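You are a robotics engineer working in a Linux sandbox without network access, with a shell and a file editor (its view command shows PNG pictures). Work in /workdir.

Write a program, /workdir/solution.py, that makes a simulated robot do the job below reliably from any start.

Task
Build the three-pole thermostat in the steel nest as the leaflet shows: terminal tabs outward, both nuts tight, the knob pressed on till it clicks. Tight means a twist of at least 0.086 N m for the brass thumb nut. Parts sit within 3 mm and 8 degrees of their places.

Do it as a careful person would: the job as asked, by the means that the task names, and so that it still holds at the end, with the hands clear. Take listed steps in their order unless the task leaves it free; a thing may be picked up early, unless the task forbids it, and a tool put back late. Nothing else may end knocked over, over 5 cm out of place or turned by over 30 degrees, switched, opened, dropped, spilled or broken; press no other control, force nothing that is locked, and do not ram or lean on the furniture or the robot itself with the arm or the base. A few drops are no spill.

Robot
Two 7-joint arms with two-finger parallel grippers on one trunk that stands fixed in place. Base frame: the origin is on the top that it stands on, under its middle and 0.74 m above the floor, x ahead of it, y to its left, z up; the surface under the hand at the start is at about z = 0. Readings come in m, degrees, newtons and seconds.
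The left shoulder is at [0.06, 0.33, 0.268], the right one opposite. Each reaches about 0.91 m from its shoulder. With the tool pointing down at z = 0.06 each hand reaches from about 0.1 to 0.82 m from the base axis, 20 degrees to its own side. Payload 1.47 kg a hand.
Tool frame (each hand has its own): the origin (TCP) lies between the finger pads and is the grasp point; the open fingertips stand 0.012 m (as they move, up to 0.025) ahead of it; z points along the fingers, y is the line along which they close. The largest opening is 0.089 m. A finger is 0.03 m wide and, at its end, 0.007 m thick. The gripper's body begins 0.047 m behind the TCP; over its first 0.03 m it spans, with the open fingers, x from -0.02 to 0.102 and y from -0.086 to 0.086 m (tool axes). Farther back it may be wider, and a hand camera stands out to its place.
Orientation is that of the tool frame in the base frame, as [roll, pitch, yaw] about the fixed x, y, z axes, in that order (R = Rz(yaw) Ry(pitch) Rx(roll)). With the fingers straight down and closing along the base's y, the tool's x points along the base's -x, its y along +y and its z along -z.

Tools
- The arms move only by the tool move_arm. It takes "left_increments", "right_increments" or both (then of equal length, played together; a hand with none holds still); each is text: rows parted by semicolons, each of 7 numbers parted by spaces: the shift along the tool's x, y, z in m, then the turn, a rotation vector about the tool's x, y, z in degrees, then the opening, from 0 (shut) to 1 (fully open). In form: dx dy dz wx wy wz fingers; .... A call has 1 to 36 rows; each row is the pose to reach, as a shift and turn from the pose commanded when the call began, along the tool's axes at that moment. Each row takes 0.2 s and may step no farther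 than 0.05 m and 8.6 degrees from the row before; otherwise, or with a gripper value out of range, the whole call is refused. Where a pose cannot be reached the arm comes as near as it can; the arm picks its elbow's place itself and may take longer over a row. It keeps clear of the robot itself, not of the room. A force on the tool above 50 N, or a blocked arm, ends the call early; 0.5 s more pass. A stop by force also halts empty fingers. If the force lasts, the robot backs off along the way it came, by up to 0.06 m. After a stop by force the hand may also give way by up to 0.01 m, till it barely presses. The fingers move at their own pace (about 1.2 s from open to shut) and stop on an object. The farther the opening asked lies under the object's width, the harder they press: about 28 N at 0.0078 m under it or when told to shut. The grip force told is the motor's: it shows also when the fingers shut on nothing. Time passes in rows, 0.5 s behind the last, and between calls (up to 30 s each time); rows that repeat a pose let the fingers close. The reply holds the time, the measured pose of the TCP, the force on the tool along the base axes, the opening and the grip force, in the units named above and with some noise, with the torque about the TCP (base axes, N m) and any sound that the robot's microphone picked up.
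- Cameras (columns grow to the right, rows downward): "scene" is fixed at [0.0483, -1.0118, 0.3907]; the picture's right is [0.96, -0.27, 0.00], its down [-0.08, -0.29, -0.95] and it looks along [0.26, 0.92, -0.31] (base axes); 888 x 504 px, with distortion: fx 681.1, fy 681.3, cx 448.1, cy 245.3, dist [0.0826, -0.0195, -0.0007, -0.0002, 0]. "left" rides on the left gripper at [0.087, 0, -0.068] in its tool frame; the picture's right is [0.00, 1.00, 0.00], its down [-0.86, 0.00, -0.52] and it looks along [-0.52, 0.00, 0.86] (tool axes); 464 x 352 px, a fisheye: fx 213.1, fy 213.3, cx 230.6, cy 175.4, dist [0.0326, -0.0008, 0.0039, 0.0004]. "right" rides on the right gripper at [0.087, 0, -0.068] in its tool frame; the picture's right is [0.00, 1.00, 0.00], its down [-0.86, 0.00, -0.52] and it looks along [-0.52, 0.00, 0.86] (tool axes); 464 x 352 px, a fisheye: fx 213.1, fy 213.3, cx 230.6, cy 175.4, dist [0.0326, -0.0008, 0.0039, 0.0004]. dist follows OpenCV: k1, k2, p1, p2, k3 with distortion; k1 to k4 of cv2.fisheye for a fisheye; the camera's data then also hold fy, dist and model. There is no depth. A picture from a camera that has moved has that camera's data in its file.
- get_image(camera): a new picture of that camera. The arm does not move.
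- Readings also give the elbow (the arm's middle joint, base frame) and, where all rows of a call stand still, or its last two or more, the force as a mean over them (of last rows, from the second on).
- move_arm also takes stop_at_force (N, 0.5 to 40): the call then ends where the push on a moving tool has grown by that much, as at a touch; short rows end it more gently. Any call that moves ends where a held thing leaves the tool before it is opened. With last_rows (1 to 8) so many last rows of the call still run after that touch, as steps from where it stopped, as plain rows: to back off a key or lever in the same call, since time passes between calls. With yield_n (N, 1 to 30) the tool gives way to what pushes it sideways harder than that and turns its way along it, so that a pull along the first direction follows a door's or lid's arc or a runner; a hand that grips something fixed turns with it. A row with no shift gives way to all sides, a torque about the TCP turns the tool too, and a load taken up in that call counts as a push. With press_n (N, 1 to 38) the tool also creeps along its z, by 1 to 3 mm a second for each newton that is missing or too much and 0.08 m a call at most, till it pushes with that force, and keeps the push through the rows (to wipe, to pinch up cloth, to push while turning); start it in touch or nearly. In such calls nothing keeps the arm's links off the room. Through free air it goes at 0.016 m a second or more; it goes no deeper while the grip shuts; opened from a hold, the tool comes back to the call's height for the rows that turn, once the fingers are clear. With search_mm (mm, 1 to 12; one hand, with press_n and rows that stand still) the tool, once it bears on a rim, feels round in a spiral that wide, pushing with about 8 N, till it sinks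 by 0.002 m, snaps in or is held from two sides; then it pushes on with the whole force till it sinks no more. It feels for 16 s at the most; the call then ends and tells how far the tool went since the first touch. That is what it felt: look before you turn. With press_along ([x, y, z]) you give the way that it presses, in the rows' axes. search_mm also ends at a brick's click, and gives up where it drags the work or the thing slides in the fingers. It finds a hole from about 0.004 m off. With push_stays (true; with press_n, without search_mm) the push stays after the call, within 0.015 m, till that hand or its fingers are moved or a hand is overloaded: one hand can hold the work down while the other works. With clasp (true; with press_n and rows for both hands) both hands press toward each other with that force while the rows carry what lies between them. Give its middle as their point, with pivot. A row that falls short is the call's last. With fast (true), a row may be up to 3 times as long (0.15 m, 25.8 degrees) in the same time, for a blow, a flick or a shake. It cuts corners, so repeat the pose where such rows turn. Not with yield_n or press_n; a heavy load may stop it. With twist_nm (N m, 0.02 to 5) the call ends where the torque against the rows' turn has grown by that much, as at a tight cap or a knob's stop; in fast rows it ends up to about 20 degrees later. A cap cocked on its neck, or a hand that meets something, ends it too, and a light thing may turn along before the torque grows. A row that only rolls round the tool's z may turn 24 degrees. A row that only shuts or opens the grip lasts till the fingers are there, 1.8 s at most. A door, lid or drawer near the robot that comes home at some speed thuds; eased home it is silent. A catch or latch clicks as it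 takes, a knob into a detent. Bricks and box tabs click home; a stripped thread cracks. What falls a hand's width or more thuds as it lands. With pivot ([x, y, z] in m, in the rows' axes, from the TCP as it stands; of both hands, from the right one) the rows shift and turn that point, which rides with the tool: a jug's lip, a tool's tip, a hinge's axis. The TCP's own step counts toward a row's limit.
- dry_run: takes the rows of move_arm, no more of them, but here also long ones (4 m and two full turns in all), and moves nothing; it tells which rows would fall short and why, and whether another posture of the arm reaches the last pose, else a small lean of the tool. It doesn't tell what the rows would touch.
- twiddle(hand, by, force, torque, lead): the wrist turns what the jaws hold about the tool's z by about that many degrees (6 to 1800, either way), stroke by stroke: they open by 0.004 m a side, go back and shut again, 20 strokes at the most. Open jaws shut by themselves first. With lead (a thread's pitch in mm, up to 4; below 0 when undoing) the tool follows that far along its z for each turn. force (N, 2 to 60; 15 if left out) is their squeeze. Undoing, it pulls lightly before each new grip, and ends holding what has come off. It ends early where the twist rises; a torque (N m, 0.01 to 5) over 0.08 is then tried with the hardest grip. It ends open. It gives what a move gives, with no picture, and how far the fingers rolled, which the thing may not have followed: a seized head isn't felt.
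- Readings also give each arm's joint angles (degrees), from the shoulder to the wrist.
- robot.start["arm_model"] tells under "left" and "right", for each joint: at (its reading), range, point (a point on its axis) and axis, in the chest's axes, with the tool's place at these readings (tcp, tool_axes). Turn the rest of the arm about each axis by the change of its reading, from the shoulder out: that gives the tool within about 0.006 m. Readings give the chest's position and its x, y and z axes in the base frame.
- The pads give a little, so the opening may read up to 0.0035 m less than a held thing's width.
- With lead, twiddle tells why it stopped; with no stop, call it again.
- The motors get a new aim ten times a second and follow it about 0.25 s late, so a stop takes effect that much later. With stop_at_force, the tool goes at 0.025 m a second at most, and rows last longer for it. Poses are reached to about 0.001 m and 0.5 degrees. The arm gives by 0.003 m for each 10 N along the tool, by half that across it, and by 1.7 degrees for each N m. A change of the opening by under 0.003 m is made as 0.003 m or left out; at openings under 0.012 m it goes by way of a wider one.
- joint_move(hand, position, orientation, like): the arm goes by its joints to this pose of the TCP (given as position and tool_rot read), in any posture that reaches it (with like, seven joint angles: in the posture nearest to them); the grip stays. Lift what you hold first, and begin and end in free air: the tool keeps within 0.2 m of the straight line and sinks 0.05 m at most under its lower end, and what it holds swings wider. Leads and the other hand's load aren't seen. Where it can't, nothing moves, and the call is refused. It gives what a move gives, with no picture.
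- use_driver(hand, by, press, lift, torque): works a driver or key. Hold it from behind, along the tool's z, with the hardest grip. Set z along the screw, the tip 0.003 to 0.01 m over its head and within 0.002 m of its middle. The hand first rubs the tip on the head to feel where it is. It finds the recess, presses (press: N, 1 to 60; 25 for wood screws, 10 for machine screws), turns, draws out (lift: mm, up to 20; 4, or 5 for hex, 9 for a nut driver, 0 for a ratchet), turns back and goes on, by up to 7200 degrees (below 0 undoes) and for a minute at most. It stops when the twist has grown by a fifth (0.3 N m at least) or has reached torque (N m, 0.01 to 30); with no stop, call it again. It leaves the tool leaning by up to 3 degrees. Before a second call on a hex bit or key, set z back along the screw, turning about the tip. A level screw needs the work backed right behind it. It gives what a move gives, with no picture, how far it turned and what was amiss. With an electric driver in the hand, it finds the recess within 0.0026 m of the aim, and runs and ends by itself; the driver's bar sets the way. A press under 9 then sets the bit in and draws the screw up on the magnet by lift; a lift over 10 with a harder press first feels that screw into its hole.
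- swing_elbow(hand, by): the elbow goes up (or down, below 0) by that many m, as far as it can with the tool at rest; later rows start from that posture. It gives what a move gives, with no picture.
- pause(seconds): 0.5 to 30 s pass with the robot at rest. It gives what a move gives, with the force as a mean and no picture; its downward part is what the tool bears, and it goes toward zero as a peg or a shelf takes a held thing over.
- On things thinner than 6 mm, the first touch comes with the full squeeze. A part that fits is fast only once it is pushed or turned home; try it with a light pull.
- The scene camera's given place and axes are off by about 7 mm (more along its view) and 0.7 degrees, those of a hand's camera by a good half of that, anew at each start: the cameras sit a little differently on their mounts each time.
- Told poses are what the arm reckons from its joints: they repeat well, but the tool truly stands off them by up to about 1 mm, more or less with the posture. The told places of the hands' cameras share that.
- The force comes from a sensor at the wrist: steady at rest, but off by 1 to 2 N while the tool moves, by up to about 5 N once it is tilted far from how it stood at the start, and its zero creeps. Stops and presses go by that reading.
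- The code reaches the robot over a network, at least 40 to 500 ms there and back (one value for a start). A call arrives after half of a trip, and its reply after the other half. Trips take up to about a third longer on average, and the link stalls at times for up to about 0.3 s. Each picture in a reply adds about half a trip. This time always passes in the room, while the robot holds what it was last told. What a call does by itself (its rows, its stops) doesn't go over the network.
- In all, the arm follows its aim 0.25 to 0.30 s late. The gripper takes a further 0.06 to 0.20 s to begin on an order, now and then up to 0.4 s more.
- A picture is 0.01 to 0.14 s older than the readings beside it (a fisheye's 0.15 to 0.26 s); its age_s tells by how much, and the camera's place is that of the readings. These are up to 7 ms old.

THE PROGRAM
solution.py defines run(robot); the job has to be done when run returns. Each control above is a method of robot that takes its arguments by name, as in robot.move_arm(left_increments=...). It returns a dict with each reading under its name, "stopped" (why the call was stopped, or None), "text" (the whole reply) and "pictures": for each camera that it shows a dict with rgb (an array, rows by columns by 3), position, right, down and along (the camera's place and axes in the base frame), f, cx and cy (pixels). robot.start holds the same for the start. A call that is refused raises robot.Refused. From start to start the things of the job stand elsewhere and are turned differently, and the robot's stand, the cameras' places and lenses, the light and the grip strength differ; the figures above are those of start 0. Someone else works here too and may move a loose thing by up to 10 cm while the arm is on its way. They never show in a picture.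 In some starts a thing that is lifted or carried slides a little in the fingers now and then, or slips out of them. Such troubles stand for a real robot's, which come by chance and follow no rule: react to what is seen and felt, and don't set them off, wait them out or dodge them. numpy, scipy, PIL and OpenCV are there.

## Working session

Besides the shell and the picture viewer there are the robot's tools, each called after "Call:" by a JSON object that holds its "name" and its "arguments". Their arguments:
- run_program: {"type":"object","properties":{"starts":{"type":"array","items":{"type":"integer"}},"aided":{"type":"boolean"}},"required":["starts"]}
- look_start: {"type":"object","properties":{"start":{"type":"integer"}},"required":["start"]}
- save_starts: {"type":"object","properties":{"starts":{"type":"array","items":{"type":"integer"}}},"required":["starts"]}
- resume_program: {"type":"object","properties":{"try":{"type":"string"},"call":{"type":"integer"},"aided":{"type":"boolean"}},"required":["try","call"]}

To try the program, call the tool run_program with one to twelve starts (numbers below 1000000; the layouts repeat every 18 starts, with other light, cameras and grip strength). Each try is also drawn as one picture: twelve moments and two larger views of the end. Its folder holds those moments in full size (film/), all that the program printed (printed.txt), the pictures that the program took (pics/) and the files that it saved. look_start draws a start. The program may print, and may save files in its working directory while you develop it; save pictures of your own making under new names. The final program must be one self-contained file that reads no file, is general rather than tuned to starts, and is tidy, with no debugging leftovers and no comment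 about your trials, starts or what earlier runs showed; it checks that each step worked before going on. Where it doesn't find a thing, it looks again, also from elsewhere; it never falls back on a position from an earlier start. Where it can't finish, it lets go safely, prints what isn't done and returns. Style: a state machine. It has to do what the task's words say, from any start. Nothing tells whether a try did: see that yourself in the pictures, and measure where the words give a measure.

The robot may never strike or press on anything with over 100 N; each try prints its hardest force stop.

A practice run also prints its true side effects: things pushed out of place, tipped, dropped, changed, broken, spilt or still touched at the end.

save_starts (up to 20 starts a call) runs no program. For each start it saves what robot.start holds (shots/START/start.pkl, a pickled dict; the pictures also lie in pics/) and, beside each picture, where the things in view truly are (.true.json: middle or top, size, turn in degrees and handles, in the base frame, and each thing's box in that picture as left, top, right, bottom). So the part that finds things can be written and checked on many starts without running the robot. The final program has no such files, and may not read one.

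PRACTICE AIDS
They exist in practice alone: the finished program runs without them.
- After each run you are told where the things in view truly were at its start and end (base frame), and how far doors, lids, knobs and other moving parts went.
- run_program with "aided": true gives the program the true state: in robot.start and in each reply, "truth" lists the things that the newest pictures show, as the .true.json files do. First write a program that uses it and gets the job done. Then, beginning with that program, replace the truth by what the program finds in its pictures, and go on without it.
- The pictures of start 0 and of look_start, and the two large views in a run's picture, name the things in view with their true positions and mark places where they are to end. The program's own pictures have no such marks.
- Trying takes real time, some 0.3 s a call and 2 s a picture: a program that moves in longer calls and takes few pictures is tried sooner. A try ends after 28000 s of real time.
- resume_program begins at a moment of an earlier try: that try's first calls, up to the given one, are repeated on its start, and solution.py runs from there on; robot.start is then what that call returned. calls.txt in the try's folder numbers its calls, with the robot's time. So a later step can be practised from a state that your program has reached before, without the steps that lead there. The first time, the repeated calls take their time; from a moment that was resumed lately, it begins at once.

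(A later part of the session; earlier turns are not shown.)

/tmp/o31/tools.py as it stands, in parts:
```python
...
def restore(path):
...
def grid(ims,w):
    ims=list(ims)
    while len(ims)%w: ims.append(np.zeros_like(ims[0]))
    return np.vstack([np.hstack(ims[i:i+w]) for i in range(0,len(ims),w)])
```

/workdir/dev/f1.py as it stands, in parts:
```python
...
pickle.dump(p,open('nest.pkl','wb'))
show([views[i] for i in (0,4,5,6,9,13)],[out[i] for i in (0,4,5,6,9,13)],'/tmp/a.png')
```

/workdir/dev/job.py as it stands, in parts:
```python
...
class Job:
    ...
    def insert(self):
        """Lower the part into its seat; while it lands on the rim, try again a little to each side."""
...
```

```bash
cd /workdir/dev; for n in 0 1 4 7 10 13; do echo "--- $n"; awk '/DROPPING capsule/{c++} c>0' ../runs/046_start$n/log.txt | grep "studied\|TROUBLE\|tilted\|DROPP\|plan.*\*\|plan.*None\|width\|DONE\|survey wall" | sed 's/array//; s/  */ /g; s/^ \([0-9]*\) [0-9.]* /\1 /; s/wall.*//; s/tool off.*//' | cut -c1-130 | grep -v "let go on" | head -22; done
```

```text
--- 0
593 DROPPING capsule 179 100 [ 412.6 -330.57 132.86]
599 picture 091_survey 
610 studied [ 334.21 -220.08 7.67] 3 ('brac(327,-194,0|0.74)', 1.0, ([ 326.78, -194.54, 8.24]))
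621 width 32.40 
632 true tilted [('yoke', [330, -149, 55], 180), ('nut', [348, -247, 7], 90)]
632 DONE capsule {'recover': 1, 'survey': 1, 'choose': 2, 'inspect': 1, 'approach': 2, 'grasp': 1, 'carry': 1, 'align': 1, 'insert
641 width 40.00 
641 DONE bracket {'choose': 1, 'approach': 1, 'grasp': 1, 'carry': 1}
644 DROPPING bracket 131 95.88 [ 307.93 -299.77 122.27]
650 picture 100_survey 
668 width 40.00 
668 DONE bracket {'recover': 1, 'survey': 1, 'choose': 2, 'approach': 2, 'grasp': 1, 'carry': 1}
670 DROPPING bracket 51 95.88 [ 303.89 -216.22 121.98]
676 picture 103_survey 
676 true tilted [('yoke', [330, -149, 56], 180), ('caps', [302, -166, 49], 49), ('brac', [288, -207, 37], 56), ('nut', [348, -247,
686 studied [ 306.4 -160.61 28.87] 3 ('brac(298,-197,131|0.33)', 7.0, ([ 297.46, -197.74, 32.75]))
696 true tilted [('yoke', [330, -150, 56], 179), ('caps', [299, -173, 50], 38), ('brac', [269, -233, 20], 90), ('nut', [348, -247,
701 true tilted [('yoke', [330, -150, 55], 180), ('caps', [300, -180, 47], 38), ('brac', [269, -233, 20], 90), ('nut', [348, -247,
701 studied [ 276.18 -138.12 -1. ] 3 ('brac(304,-129,90|0.70)', 0.0, ([ 304.51, -128.56, 7.82]))
705 true tilted [('yoke', [330, -150, 56], 180), ('caps', [301, -181, 45], 46), ('brac', [269, -233, 20], 90), ('nut', [348, -247,
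716 studied [ 315.84 -222.02 -1. ] 3 ('brac(283,-217,-40|0.29)', 115.0, ([ 278.15, -222. , 17.89]))
740 studied [ 413.16 -230.82 -1. ] 3 ('caps(413,-228,-37|0.14)', 23.0, ([ 414.71, -225.28, 8.08]))
--- 1
565 DROPPING capsule 65 96.19 [246.08 -59.3 129.72]
571 picture 080_survey 
571 true tilted [('yoke', [330, -49, 56], 180), ('caps', [243, -50, 9], 7)]
586 studied [261.85 -42.87 -1. ] 3 ('caps(241,-50,-95|0.80)', 7.0, ([240.56, -49.61, 8.15]))
596 width 19.50 
596 TROUBLE the fingers did not get hold of the capsule
600 picture 085_survey 
600 true tilted [('yoke', [330, -49, 56], 180), ('caps', [240, -53, 9], 7)]
615 studied [260.67 -51.36 -1. ] 3 ('caps(239,-52,-100|0.79)', 6.0, ([237.97, -52.2 , 7.57]))
623 width 20.10 
623 TROUBLE the fingers did not get hold of the capsule
627 picture 090_survey 
627 true tilted [('yoke', [330, -49, 56], 180), ('caps', [237, -54, 9], 7)]
656 studied [235.36 -53.37 0. ] 3 ('caps(236,-54,-99|0.81)', 6.0, ([234.82, -53.38, 8.19]))
656 plan left nut(275,-114,-0|0.89) (16, 2.5, 0.0, 0.0) 30 cost 60.21 None [ 212.06 -164.91 0. 0. 0. -45. ] leans 0.00 0.00
684 studied [ 273.35 -113.79 0. ] 3 ('brac(304,-72,90|0.82)', 7.0, ([304.83, -71.88, 5.92]))
702 width 20.10 
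702 TROUBLE the fingers did not get hold of the capsule
706 picture 100_survey 
706 true tilted [('yoke', [330, -49, 56], 180), ('caps', [236, -51, 9], 6)]
726 studied [234.74 -49.87 0. ] 3 ('caps(235,-50,-94|0.84)', 7.0, ([233.93, -50.49, 7.83]))
726 plan left nut(275,-112,-0|0.88) (16, 2.5, 0.0, 0.0) 30 cost 54.71 None [ 212.06 -164.91 0. 0. 0. -45. ] leans -0.00 0.00
--- 4
488 DROPPING capsule 32 95.85 [ 386.1 -251.6 128.56]
494 picture 072_survey 
494 true tilted [('caps', [384, -255, 33], 39)]
504 studied [ 73.83 -210. -1. ] 3 ('brac(45,-251,-92|0.17)', 148.0, ([ 42.89, -247.72, 25.46]))
522 studied [ 406.96 -315.22 -1. ] 3 ('brac(378,-279,-101|0.21)', 115.0, ([ 370.87, -277.44, 19.5 ]))
532 studied [ 515.77 -238.8 -1. ] 3 ('caps(515,-241,58|0.08)', 19.0, ([ 513.55, -239.07, 7.01]))
544 studied [ 65.92 -243.85 -1. ] 3 ('brac(31,-285,-15|0.23)', 152.0, ([ 27.23, -285.03, 22.03]))
566 studied [ 371.77 -283.01 -1. ] 3 ('caps(375,-240,-165|0.25)', 13.0, ([ 374.96, -241.53, 14.47]))
579 studied [ 289.78 -261.59 -1. ] 3 ('caps(243,-243,86|0.26)', 140.0, ([ 247.67, -241.7 , -6.12]))
592 studied [ 257.5 -139.7 -1. ] 3 ('brac(222,-174,103|0.22)', 4.0, ([ 221.19, -174.55, 7.47]))
596 plan left nut(323,-261,0|0.65) (16, 2.5, 0.0, 0.0) 30 cost 76.45 None [ 260.69 -119. 0. 0. 0. 0. ] leans 0.00 0.00
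632 studied [ 370.96 -242.19 28.85] 3 ('caps(388,-240,-97|0.19)', 2.0, ([ 387.89, -240.55, 33.12]))
644 studied [ 334.31 -218.92 -1. ] 3 ('brac(365,-219,92|0.82)', 109.0, ([ 372.58, -219.1 , 13.72]))
655 studied [ 168.56 -232.62 -1. ] 3 ('brac(213,-206,-71|0.13)', 106.0, ([ 206.01, -207.89, 14.21]))
662 studied [ 203.54 -380.72 -1. ] 3 ('brac(162,-412,118|0.12)', 153.0, ([ 163.92, -414.82, 25.23]))
681 studied [ 395.98 -141.09 14. ] 3 ('brac(373,-146,10|0.15)', 138.0, ([ 367.54, -145.67, 40.75]))
708 studied [683.64 110.42 -1. ] 3 ('brac(718,69,-128|0.14)', 155.0, ([719.7 , 72. , 22.66]))
--- 7
651 DROPPING capsule 15 96.19 [ 364.03 -113.04 129.47]
657 picture 094_survey 
657 true tilted [('caps', [355, -151, 34], 40)]
668 studied [ 349.59 -142.86 23.37] 3 ('brac(324,-138,136|0.44)', 119.0, ([ 328.78, -133.54, 28.98]))
685 studied [ 387.96 -273.73 -1. ] 3 ('caps(385,-277,-113|0.14)', 27.0, ([ 388.78, -278.21, 7.05]))
705 studied [ 317.95 -177.15 -1. ] 3 ('brac(327,-144,149|0.37)', 118.0, ([ 330.76, -137.98, 17.67]))
720 studied [ 580.85 -303.8 -1. ] 3 ('caps(625,-267,-100|0.12)', 30.0, ([ 625.26, -263.5 , 28. ]))
737 TROUBLE no free way for the left hand
740 picture 113_survey 
758 studied [ 46.49 210.95 -1. ] 3 ('brac(51,254,90|0.37)', 150.0, ([ 50.73, 250.47, 21.29]))
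809 studied [ 275.14 -123.3 6.83] 3 ('brac(287,-101,90|0.54)', 128.0, ([ 293.47, -101.26, 22.89]))
809 plan right brac*(287,-101,90|0.54) (86.0, 0, 0.0, 0.0) 88.90 cost 171.14 None [ 495.18 -298.91 14.53 22.86 -55.26 -125.53] lea
816 width 88.70 
816 TROUBLE the fingers did not get hold of the bracket
820 picture 126_survey 
820 true tilted [('caps', [358, -148, 34], 40)]
830 studied [ 386.8 -277.51 -1. ] 3 ('caps(389,-277,-95|0.12)', 24.0, ([ 391.7 , -277.16, 7.93]))
--- 10
701 DROPPING capsule 120 100 [ 371.1 -133.49 132.84]
707 picture 099_survey 
707 true tilted [('yoke', [330, -1, 56], 180), ('caps', [359, -107, 9], 8)]
721 studied [334.92 -67.92 7.04] 3 ('caps(356,-106,-86|0.83)', 7.0, ([ 356.24, -106.63, 8.85]))
721 plan left caps*(356,-106,-86|0.83) (32.1, 0, 0.0, 0.0) 41.10 cost 47.47 None [168.41 -77.36 0.66 0.27 5.58 -85.84] leans 0.00 
729 width 32.70 
740 true tilted [('yoke', [330, -1, 56], 180)]
744 width 32.30 
755 true tilted [('yoke', [330, -1, 55], 180)]
755 DONE capsule {'recover': 1, 'survey': 1, 'choose': 3, 'inspect': 1, 'approach': 2, 'grasp': 2, 'carry': 2, 'set_down': 1, 'ali
768 TROUBLE no free way for the right hand
771 picture 109_survey 
771 plan right brac(269,-446,98|0.99) (6, 16, 0.0, 0.0) 20 cost 113.93 None [ 491.25 -395.44 0. 0. 0. 97.81] leans -0.00 0.00
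780 width 5.70 
796 width 39.90 
796 DONE bracket {'choose': 4, 'search': 1, 'inspect': 1, 'recover': 1, 'survey': 1, 'approach': 2, 'grasp': 2, 'carry': 2, 'set_d
799 DROPPING bracket 207 100 [ 433.55 -202.6 126.04]
805 picture 112_survey 
805 true tilted [('yoke', [330, -1, 55], 180), ('brac', [438, -192, 21], 15)]
815 studied [ 440.74 -192.75 0. ] 3 ('brac(441,-191,106|0.83)', 15.0, ([ 439.56, -191.6 , 11.87]))
815 plan right brac*(441,-191,106|0.83) (39.6, 0, 0.0, 0.0) 48.60 cost 45.62 None [ 449.16 -115.75 0.03 -0.04 0.03 106.05] leans 0
822 width 39.90 
--- 13
```

```bash
cd /workdir/dev; cat > /tmp/pics.py <<'E'
import sys; sys.path.insert(0,'/workdir/dev')
from tools import *
ims=[]
for p in sys.argv[2:]:
    f=glob.glob('/workdir/runs/%s*.pkl'%p)[0]; v=restore(f); im=np.ascontiguousarray((255*(v.rgb/255)**0.75).astype(np.uint8)[::-1,::-1,::-1])
    cv2.putText(im,p[4:],(5,345),0,0.5,(255,255,255),1); ims.append(im)
cv2.imwrite('/tmp/a.png',grid(ims,int(sys.argv[1])))
E
grep -n "DROPPING\|survey wall" ../runs/046_start{1,10,13}/log.txt | awk '{print $1,$2,$4,$5}' | sed 's/.*start//' | tr '\n' ';' | cut -c1-1800; python /tmp/pics.py 4 046_start5/026 046_start5/027 046_start0/103 046_start0/105 046_start1/080 046_start4/072 046_start7/094 046_start7/096
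```

```text
1/log.txt:54: 51 DROPPING switch;1/log.txt:58: 57 picture 010_survey;1/log.txt:93: 78 picture 015_survey;1/log.txt:158: 123 DROPPING switch;1/log.txt:162: 129 picture 022_survey;1/log.txt:638: 481 DROPPING yoke;1/log.txt:642: 487 picture 065_survey;1/log.txt:750: 565 DROPPING capsule;1/log.txt:754: 571 picture 080_survey;1/log.txt:791: 600 picture 085_survey;1/log.txt:826: 627 picture 090_survey;1/log.txt:907: 706 picture 100_survey;1/log.txt:1042: 817 DROPPING bracket;1/log.txt:1046: 823 picture 115_survey;1/log.txt:1066: 837 picture 117_survey;1/log.txt:1167: 894 picture 133_survey;1/log.txt:1175: 897 picture 134_survey;1/log.txt:1183: 900 picture 135_survey;1/log.txt:1191: 903 picture 136_survey;1/log.txt:1199: 906 picture 137_survey;1/log.txt:1207: 909 picture 138_survey;1/log.txt:1290: 964 picture 146_survey;1/log.txt:1298: 967 picture 147_survey;1/log.txt:1306: 970 picture 148_survey;1/log.txt:1314: 973 picture 149_survey;10/log.txt:138: 73 DROPPING switch;10/log.txt:147: 79 picture 013_survey;10/log.txt:257: 125 DROPPING switch;10/log.txt:266: 131 picture 023_survey;10/log.txt:292: 143 picture 025_survey;10/log.txt:482: 234 picture 036_survey;10/log.txt:751: 370 picture 054_survey;10/log.txt:1268: 629 DROPPING yoke;10/log.txt:1277: 635 picture 090_survey;10/log.txt:1421: 701 DROPPING capsule;10/log.txt:1430: 707 picture 099_survey;10/log.txt:1569: 771 picture 109_survey;10/log.txt:1629: 799 DROPPING bracket;10/log.txt:1638: 805 picture 112_survey;10/log.txt:1746: 849 DROPPING bracket;10/log.txt:1755: 855 picture 123_survey;10/log.txt:1944: 936 picture 139_survey;13/log.txt:50: 53 DROPPING switch;13/log.txt:54: 59 picture 010_survey;13/log.txt:86: 77 picture 015_survey;13/log.txt:119: 95 picture 020_survey;13/log.txt:151: 115 picture 025_survey;13/log.txt:183: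 133
```

View /tmp/a.png

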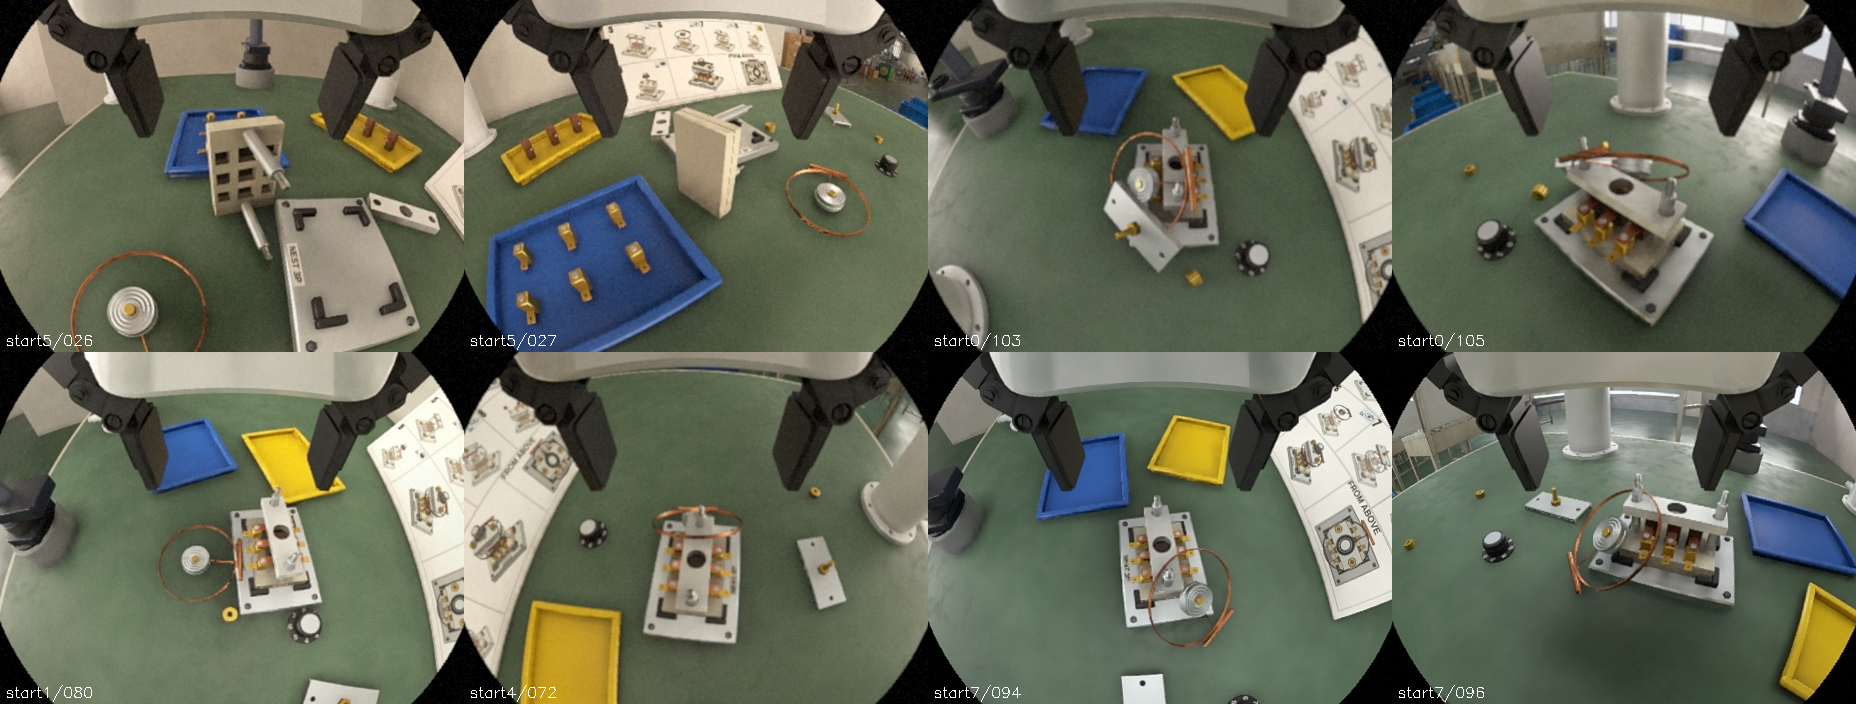

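```bash
cd /workdir/dev; f() { awk -v a=$2 -v b=$3 '$1>=a && $1<=b' ../runs/046_start$1/log.txt | grep "studied\|TROUBLE\|DROPP\|plan \|width\|DONE\|survey wall\|suspects\|give_up$4" | sed 's/array//; s/  */ /g; s/^ \([0-9]*\) [0-9.]* /\1 /; s/wall.*//' | cut -c1-135 | grep -v "let go on" | head -${5:-16}; echo ---; }; f 1 586 600 '\|shown\|picture\|~'; f 1 817 900; f 10 849 1005; grep -n "DROPPING" ../runs/046_start13/log.txt | tail -2; f 13 730 900 '' 22
```

```text
586 picture 083_inspect 
586 studied [261.85 -42.87 -1. ] 3 ('caps(241,-50,-95|0.80)', 7.0, ([240.56, -49.61, 8.15]))
586 plan left caps(241,-50,-95|0.80) (32.4, 8.5, 0.0, 0.0) 46.40 cost 41.47 0 [330.78 -49.88 56.18 0.01 -0.03 -89.75] leans 0.00 0.00
592 picture 084_approach 
592 shown caps(241,-49,-91|0.65) (0.73, 0.53, 256)
595 ~ move_arm {'stop_at_force': 9} z 35.0 F [-0.9, 1.6, 4.3] w 47.2 []
596 width 19.50 tool off [ 3.03 -2.62 -6.11 -0.1 0.6 -0.24]
596 TROUBLE the fingers did not get hold of the capsule
600 picture 085_survey 
600 suspects [[352.0, -134.0, -1.0], [-35.0, -82.0, -1.0], [261.0, -51.0, -1.0]]
---
817 DROPPING bracket 21 96.19 [347.71 -87. 121.87]
823 picture 115_survey 
823 suspects [[352.0, -149.0, -1.0], [15.0, -102.0, -1.0]]
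834 TROUBLE no free way for the right hand
837 picture 117_survey 
837 suspects [[352.0, -149.0, -1.0]]
853 studied [ 351.78 -148.67 -1. ] 3 ('brac(341,-142,76|0.75)', 103.0, ([ 347.87, -144.81, 26.33]))
857 suspects []
859 suspects [[351.0, -42.0, 37.0]]
867 studied [351.03 -41.75 36.79] 3 ('caps(335,-66,-8|0.27)', 176.0, ([335.3 , -66.71, 45.36]))
869 suspects []
871 suspects []
875 suspects [[280.0, -43.0, 7.0]]
887 studied [279.83 -42.82 7.02] 3 ('caps(301,-64,-8|0.08)', 170.0, ([300.17, -63.32, 4.6 ]))
891 suspects [[-86.0, -176.0, -1.0]]
891 TROUBLE no free way for the right hand
---
849 DROPPING bracket 2 95.87 [347.5 -13.83 121.24]
855 picture 123_survey 
855 suspects [[113.0, -114.0, -1.0], [396.0, -55.0, -1.0]]
855 plan right nut(317,-81,-0|0.63) (16, 2.5, 0.0, 0.0) 30 cost 47.25 None [448.27 4.25 0. 0. 0. -0. ] leans 0.00 0.00
873 studied [396.42 -54.68 -1. ] 3 ('brac(370,-23,-51|0.32)', 115.0, ([365.11, -28.01, 14.89]))
895 studied [ 112.79 -114.06 -1. ] 3 ('brac(81,-143,-59|0.05)', 53.0, ([ 86.26, -139.36, 25.26]))
898 suspects []
900 suspects []
911 suspects [[280.0, 17.0, 6.0]]
925 studied [280.11 16.88 6.47] 3 ('brac(254,23,66|0.09)', 151.0, ([252.31, 19.52, 36.2 ]))
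929 suspects []
933 suspects [[-64.0, -75.0, -1.0]]
933 TROUBLE no free way for the right hand
936 picture 139_survey 
936 suspects []
947 suspects []
---
933: 658 1512.5 DROPPING bracket 143 96.06 [ 441.38 -102.19  122.2 ]
953: 672 1538.8 DROPPING bracket 21 100 [405.22  16.12 125.67]
737 studied [331.52 45.29 6.95] 3 ('brac(354,27,90|0.88)', 2.0, ([353.97, 27.07, 7.5 ]))
740 suspects [[108.0, 200.0, -1.0], [404.0, 41.0, 40.0]]
748 studied [404.28 41.27 39.74] 3 ('caps(382,42,161|0.32)', 175.0, ([382.92, 42.66, 35.23]))
757 studied [107.73 200.2 -1. ] 3 ('brac(66,166,-76|0.08)', 59.0, ([ 72.96, 167.25, 14.7 ]))
762 suspects []
764 suspects []
767 suspects [[327.0, 3.0, 9.0]]
779 studied [326.74 3.22 8.53] 3 ('brac(356,23,149|0.33)', 115.0, ([359.79, 28.57, 24.06]))
784 suspects [[72.0, -192.0, -1.0], [86.0, -110.0, -1.0]]
787 TROUBLE no free way for the left hand
791 picture 142_survey 
791 suspects [[72.0, -192.0, -1.0]]
811 studied [ 71.83 -191.56 -1. ] 3 ('caps(41,-237,-30|0.13)', 177.0, ([ 41.39, -236.33, 7.9 ]))
814 suspects []
823 suspects [[621.0, 253.0, -1.0]]
832 studied [621.22 253. -1. ] 3 ('brac(659,225,-0|0.42)', 49.0, ([659.43, 231.08, 15.87]))
844 suspects []
851 suspects []
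854 suspects []
859 suspects []
859 == give_up capsule
859 give_up capsule {'recover': 2, 'survey': 2, 'choose': 23, 'inspect': 10, 'search': 13}
---
```

```bash
cd /workdir; ls; ls dev; wc -l dev/*.py | tail -40
```

```text
dev
old
pics
runs
shots
solution.py
start0
arm.py
base.py
base2.py
bench.py
build.py
cal0.pkl
dbg.py
devlog.py
dropdata.py
exp1.py
exp2.py
exp3.py
exph.py
f1.py
f2.py
f3.py
f4.py
f5.py
fake.py
find.py
fitgeo.py
furn.pkl
geo.py
job.py
kin.py
kinds.py
lg.sh
lr.sh
ls.sh
mont.py
nest.pkl
nests.pkl
old
old2
parts.py
space.py
steps.py
tany.py
tbig.py
tdet.py
tools.py
tori.py
tpatch.py
tpinch.py
tright.py
truth.py
tstate.py
tstray.py
vis.py
xbig.py
xdrop.py
xelb.py
xnut.py
xrec.py
xself.py
xshort.py
xstart.py
xtop.py
    23 dev/exp3.py
    48 dev/exph.py
    31 dev/f1.py
    38 dev/f2.py
    49 dev/f3.py
    43 dev/f4.py
    15 dev/f5.py
    53 dev/fake.py
   313 dev/find.py
    81 dev/fitgeo.py
    38 dev/geo.py
   458 dev/job.py
   141 dev/kin.py
    15 dev/kinds.py
    15 dev/mont.py
   126 dev/parts.py
   179 dev/space.py
   117 dev/steps.py
    25 dev/tany.py
    31 dev/tbig.py
    17 dev/tdet.py
    46 dev/tools.py
    20 dev/tori.py
    20 dev/tpatch.py
     8 dev/tpinch.py
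    37 dev/tright.py
    15 dev/truth.py
     6 dev/tstate.py
    40 dev/tstray.py
   310 dev/vis.py
    36 dev/xbig.py
    56 dev/xdrop.py
    26 dev/xelb.py
    39 dev/xnut.py
    45 dev/xrec.py
    29 dev/xself.py
     6 dev/xshort.py
    14 dev/xstart.py
    44 dev/xtop.py
  3681 total
```

```bash
cd /workdir/dev; cat space.py
```

```text
from arm import *

ROLLS = np.arange(-170.0, 171.0)
ROOMY, PASSING = 12.0, np.array([7, 5, -10, -5])
LEVELS, STRETCH, LIMB_PLAY = (52, 100, 135, 200, 280), 12, (110, 90, 55, 55)
LOWEST_JOINTS, HIGHEST_JOINTS = (-180, -180, -100, 36, -90, -30, -160), (180, 180, 100, 177, 90, 180, 160)


def posture_cost(q):
    """How awkward each posture is: a swung elbow, a twisted forearm, a joint near its end."""
    beyond = np.stack([abs(q[:, 0]) - 100, q[:, 3] - 155, 55 - q[:, 3], abs(q[:, 6]) - 135])
    return 0.3 * (abs(q[:, 2]) + abs(q[:, 4])) + np.maximum(beyond, 0).sum(0)


class Space:
    """The points that one arm has to keep clear of: those of the things closely, and nowhere beneath them;
    those of the furniture, the other arm and its own column with a margin each."""

    def __init__(self, arm, things, furniture, other_arm, leeway=0.0):
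        overhang = things[things[:, 2] > 50][::2]
        self.things = np.concatenate([things] + [overhang - depth * Z for depth in (15, 30, 45)])
        self.obstacles = (self.things, 0), (furniture, 14), (other_arm, 55), (surface(arm.column, 18.0), 7)
        self.arm, self.leeway, self.known = arm, leeway, {}

    def room(self, solids):
        """The room between the solids and each sort of obstacle, beyond its margin."""
        reach = np.array([abs(s.pose[:3, :3]) @ s.half for s in solids]) + ROOMY
        middles = np.array([s.pose[:3, 3] for s in solids])
        low, high, rooms = (middles - reach).min(0), (middles + reach).max(0), []
        for points, margin in self.obstacles:
            near = points[np.all((points > low - margin) & (points < high + margin), axis=1)]
            rooms.append(gaps(solids, near, ROOMY + margin).min() - margin if len(near) else ROOMY)
        return np.array(rooms)

    def limb_room(self, joints):
        limbs = self.arm.limbs(joints)
        return np.minimum(self.room(limbs), (lowest(limbs) - 10, 99, 99, 99)) + (0, 0, 0, 18)

    def wrist_height(self, joints):
        """How high the limbs would stay if the hand came straight down to the bench from this posture."""
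        return lowest(self.arm.limbs(joints)) - min(self.arm.chain.forward(joints)[2, 3], 170) + 25

    def posture(self, tool):
        """The easiest joint angles for the tool's pose that keep the limbs clear, with their cost."""
        key = tool.round(2).tobytes()
        guard()  #dev
            self.known[key] = self.easiest(self.arm.chain.postures(tool, ROLLS))

    def easiest(self, q):
        """The best of the postures. With the upper arm upright, the first joint can take over the third's turn."""
        q = q + np.outer(q[:, 2] * (abs(q[:, 1]) < 1.5), (1, 0, -1, 0, 0, 0, 0))
        q = q[np.all((q > LOWEST_JOINTS) & (q < HIGHEST_JOINTS), axis=1)]
        for _ in range(6):
            if not len(q):
                break
            costs = posture_cost(q)
            best = q[np.argmin(costs)]
            if self.wrist_height(best) > 28 and self.limb_room(best).min() > -self.leeway:
                return best, costs.min()
            q = q[abs(q - best).max(1) > 14]
        return None, np.inf

    def cost(self, tool, opening, rise):
        """How awkward it is to work at this pose and to come down to it from a height; infinite if impossible."""
        hand = placed(hand_volume(opening), tool)
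        joints, cost = self.posture(tool)
        room = self.room(hand).min() if np.isfinite(cost) and lowest(hand[:2]) > 0 and lowest(hand[2:]) > 2 else -1
        above = raised(tool, rise)
        if room < 0.3 or self.posture(above)[0] is None or self.room(placed(hand_volume(opening), above)).min() < 0:
            return np.inf, joints
        return cost + 2.5 * (ROOMY - room), joints

    def sweep(self, start, end):
        """Closely spaced postures on the way from one to another."""
        poses = self.arm.chain.forward(np.linspace(start, end, 9))
        distance, angle = 8 * np.max([apart(a, b) for a, b in zip(poses, poses[1:])], axis=0)
        return np.linspace(start, end, int(max(distance / CARRYING_STEP, angle / 6.5)) + 2)

    def room_at(self, joints, hand):
        """The room round the hand and the limbs in a posture, and how low the hand reaches."""
        solids = placed(hand, self.arm.chain.forward(joints))
        return np.minimum(self.room(solids), self.limb_room(joints)), lowest(solids)

    def is_free(self, postures, hand, margins=PASSING):
        """Whether the way keeps the margins and stays above the loose things; it may be as tight as its ends."""
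        for room, height in (self.room_at(joints, hand) for joints in (postures[0], postures[-1])):
            margins = np.minimum(margins, room - 2 + (99 * (height < LEVELS[2] - 8), 0, 0, 0))
        way = (self.room_at(joints, hand) for a, b in zip(postures, postures[1:]) for joints in self.sweep(a, b))
        return all(np.all(room >= margins) and height > LEVELS[0] - 10 for room, height in way)

    def is_tight(self, postures):
        """Whether the furniture comes so near to the limbs that the elbow must not be left to the arm."""
        return any(gaps([limb], self.obstacles[1][0], play).min() < play
                   for joints in postures for limb, play in zip(self.arm.limbs(joints), LIMB_PLAY))

    def leads(self, start, joints, end, hand):
        """Whether the hand and the limbs keep clear as the tool goes in a line and the joints follow it."""
        least, upright = np.minimum(self.room_at(joints, hand)[0] - 2, -self.leeway), np.allclose(start[:2], end[:2])
        least[0] = -np.inf if upright else 0
        for pose in line(start, end, 30 if upright else 15):
            options = self.arm.chain.postures(pose, ROLLS)
            if not len(options):
                return False
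            joints = options[np.argmin(np.linalg.norm(options - joints, axis=1))]
            if np.any(self.room_at(joints, hand)[0] < least):
                return False
        return True

    def stops_over(self, tool, hand):
        """Poses above the tool's from which it may travel, with their postures, the lowest first. Where the limbs
        lack the room for the way straight up, it slants away from the shoulder."""
        here, outward = tool is self.arm.aim, unit((tool[:3, 3] - self.arm.chain.shoulder) * (1, 1, 0))
        for rise in sorted({max(0.0, level - lowest(placed(hand, tool))) for level in LEVELS}):
            if here and not rise:
                yield tool, self.arm.joints
                continue
            for slant in (0, 0.7, 1.4):
                stop = frame(rise * (Z + slant * outward)) @ tool
                joints = self.posture(stop)[0]
                way = (tool, self.arm.joints, stop) if here else (stop, joints, tool)
                if joints is not None and self.leads(*way, hand):
                    yield stop, joints
                    break

    def hand(self, opening):
        """The room that the hand takes up with its load, or on its way to the opening."""
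        return hand_volume(self.arm.width) + (self.arm.load.solids if self.arm.load else hand_volume(opening))

    def lift(self, level):
        """Take the hand up to the level, or as near to it as there is room."""
        hand = self.hand(self.arm.width)
        stops = [stop for stop, _ in self.stops_over(self.arm.aim, hand) if lowest(placed(hand, stop)) < level + 1]
        if stops:
            self.arm.go(stops[-1])

    def route(self, goal, hand):
        """The stops of a free way from above the hand to above the goal, if need be with the hand drawn in."""
        pairs = list(product(self.stops_over(self.arm.aim, hand), self.stops_over(goal, hand)))
        pairs.sort(key=lambda pair: np.sort([stop[2, 3] for stop, _ in pair]) @ (1, 3))
        foot = self.arm.chain.shoulder * (1, 1, 0)
        for hub in (None, (370, 300), (370, 180), (280, 360)):
            for first, last in pairs:
                hubs = [pointing_down(foot + hub[0] * unit(T[:3, 3] * (1, 1, 0) - foot) + hub[1] * Z,
                                      yaw_of(T @ frame(rotation=rot(X, 180.0)))) for T, _ in (first, last) if hub]
                stops = [first, *((T, self.posture(T)[0]) for T in hubs), last]
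                if all(q is not None for _, q in stops) and self.is_free([q for _, q in stops], hand):
                    return zip(*stops)
        raise Trouble(f"no free way for the {self.arm.name} hand")

    def travel(self, goal, opening):
        """Take the hand up, across and down to the goal, with the fingers at the opening when it is there."""
        arm, hand = self.arm, self.hand(opening)
        route, postures = self.route(goal, hand)
        if not np.allclose(route[0][:2], arm.aim[:2]) or not np.allclose(route[-1][:2], goal[:2]): log("SLANT", arm.aim[:3, 3], goal[:3, 3])  #dev
        log("route", arm.name, *[T[:3, 3].round() for T in route], postures[-1].round())  #dev
        arm.parked = False
        if apart(route[0], arm.aim)[0] >= 1:
            arm.go(route[0])
        arm.opening = opening
        way = np.concatenate([self.sweep(a, b)[1:] for a, b in zip(postures, postures[1:])])
        poses = np.concatenate([arm.chain.forward(way)[:-1], [route[-1]]])
        for stretch in np.array_split(np.arange(len(way)), len(way) // (STRETCH + 1) + 1):
            if self.is_tight(way[stretch]) and arm.swing(poses[stretch[-1]], way[stretch[-1]]):
                continue
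            stops = poses[stretch[::-1 if arm.load else -2][::-1]]
            arm.move([T for a, b in zip([arm.aim, *stops], stops) for T in line(a, b, LONGEST_STEP)])
            arm.lift_elbow(way[stretch[-1]])
        astray = apart(arm.pose, route[-1])[0] > 4 or abs(arm.joints - postures[-1]).max() > 30
        if astray or self.wrist_height(arm.joints) < 22:
            log("posture off by", (arm.joints - postures[-1]).round(), apart(arm.pose, route[-1]))  #dev
            if self.is_free([arm.joints, postures[-1]], hand, PASSING + 4):
                arm.swing(route[-1], postures[-1])
        if apart(arm.aim, goal)[0] > 1.5:
            arm.go(goal)
        distance, angle = apart(arm.pose, goal)
        if distance > 4 or angle > 3 or self.wrist_height(arm.joints) < 15:
            raise Trouble(f"the {arm.name} hand does not get there")
```

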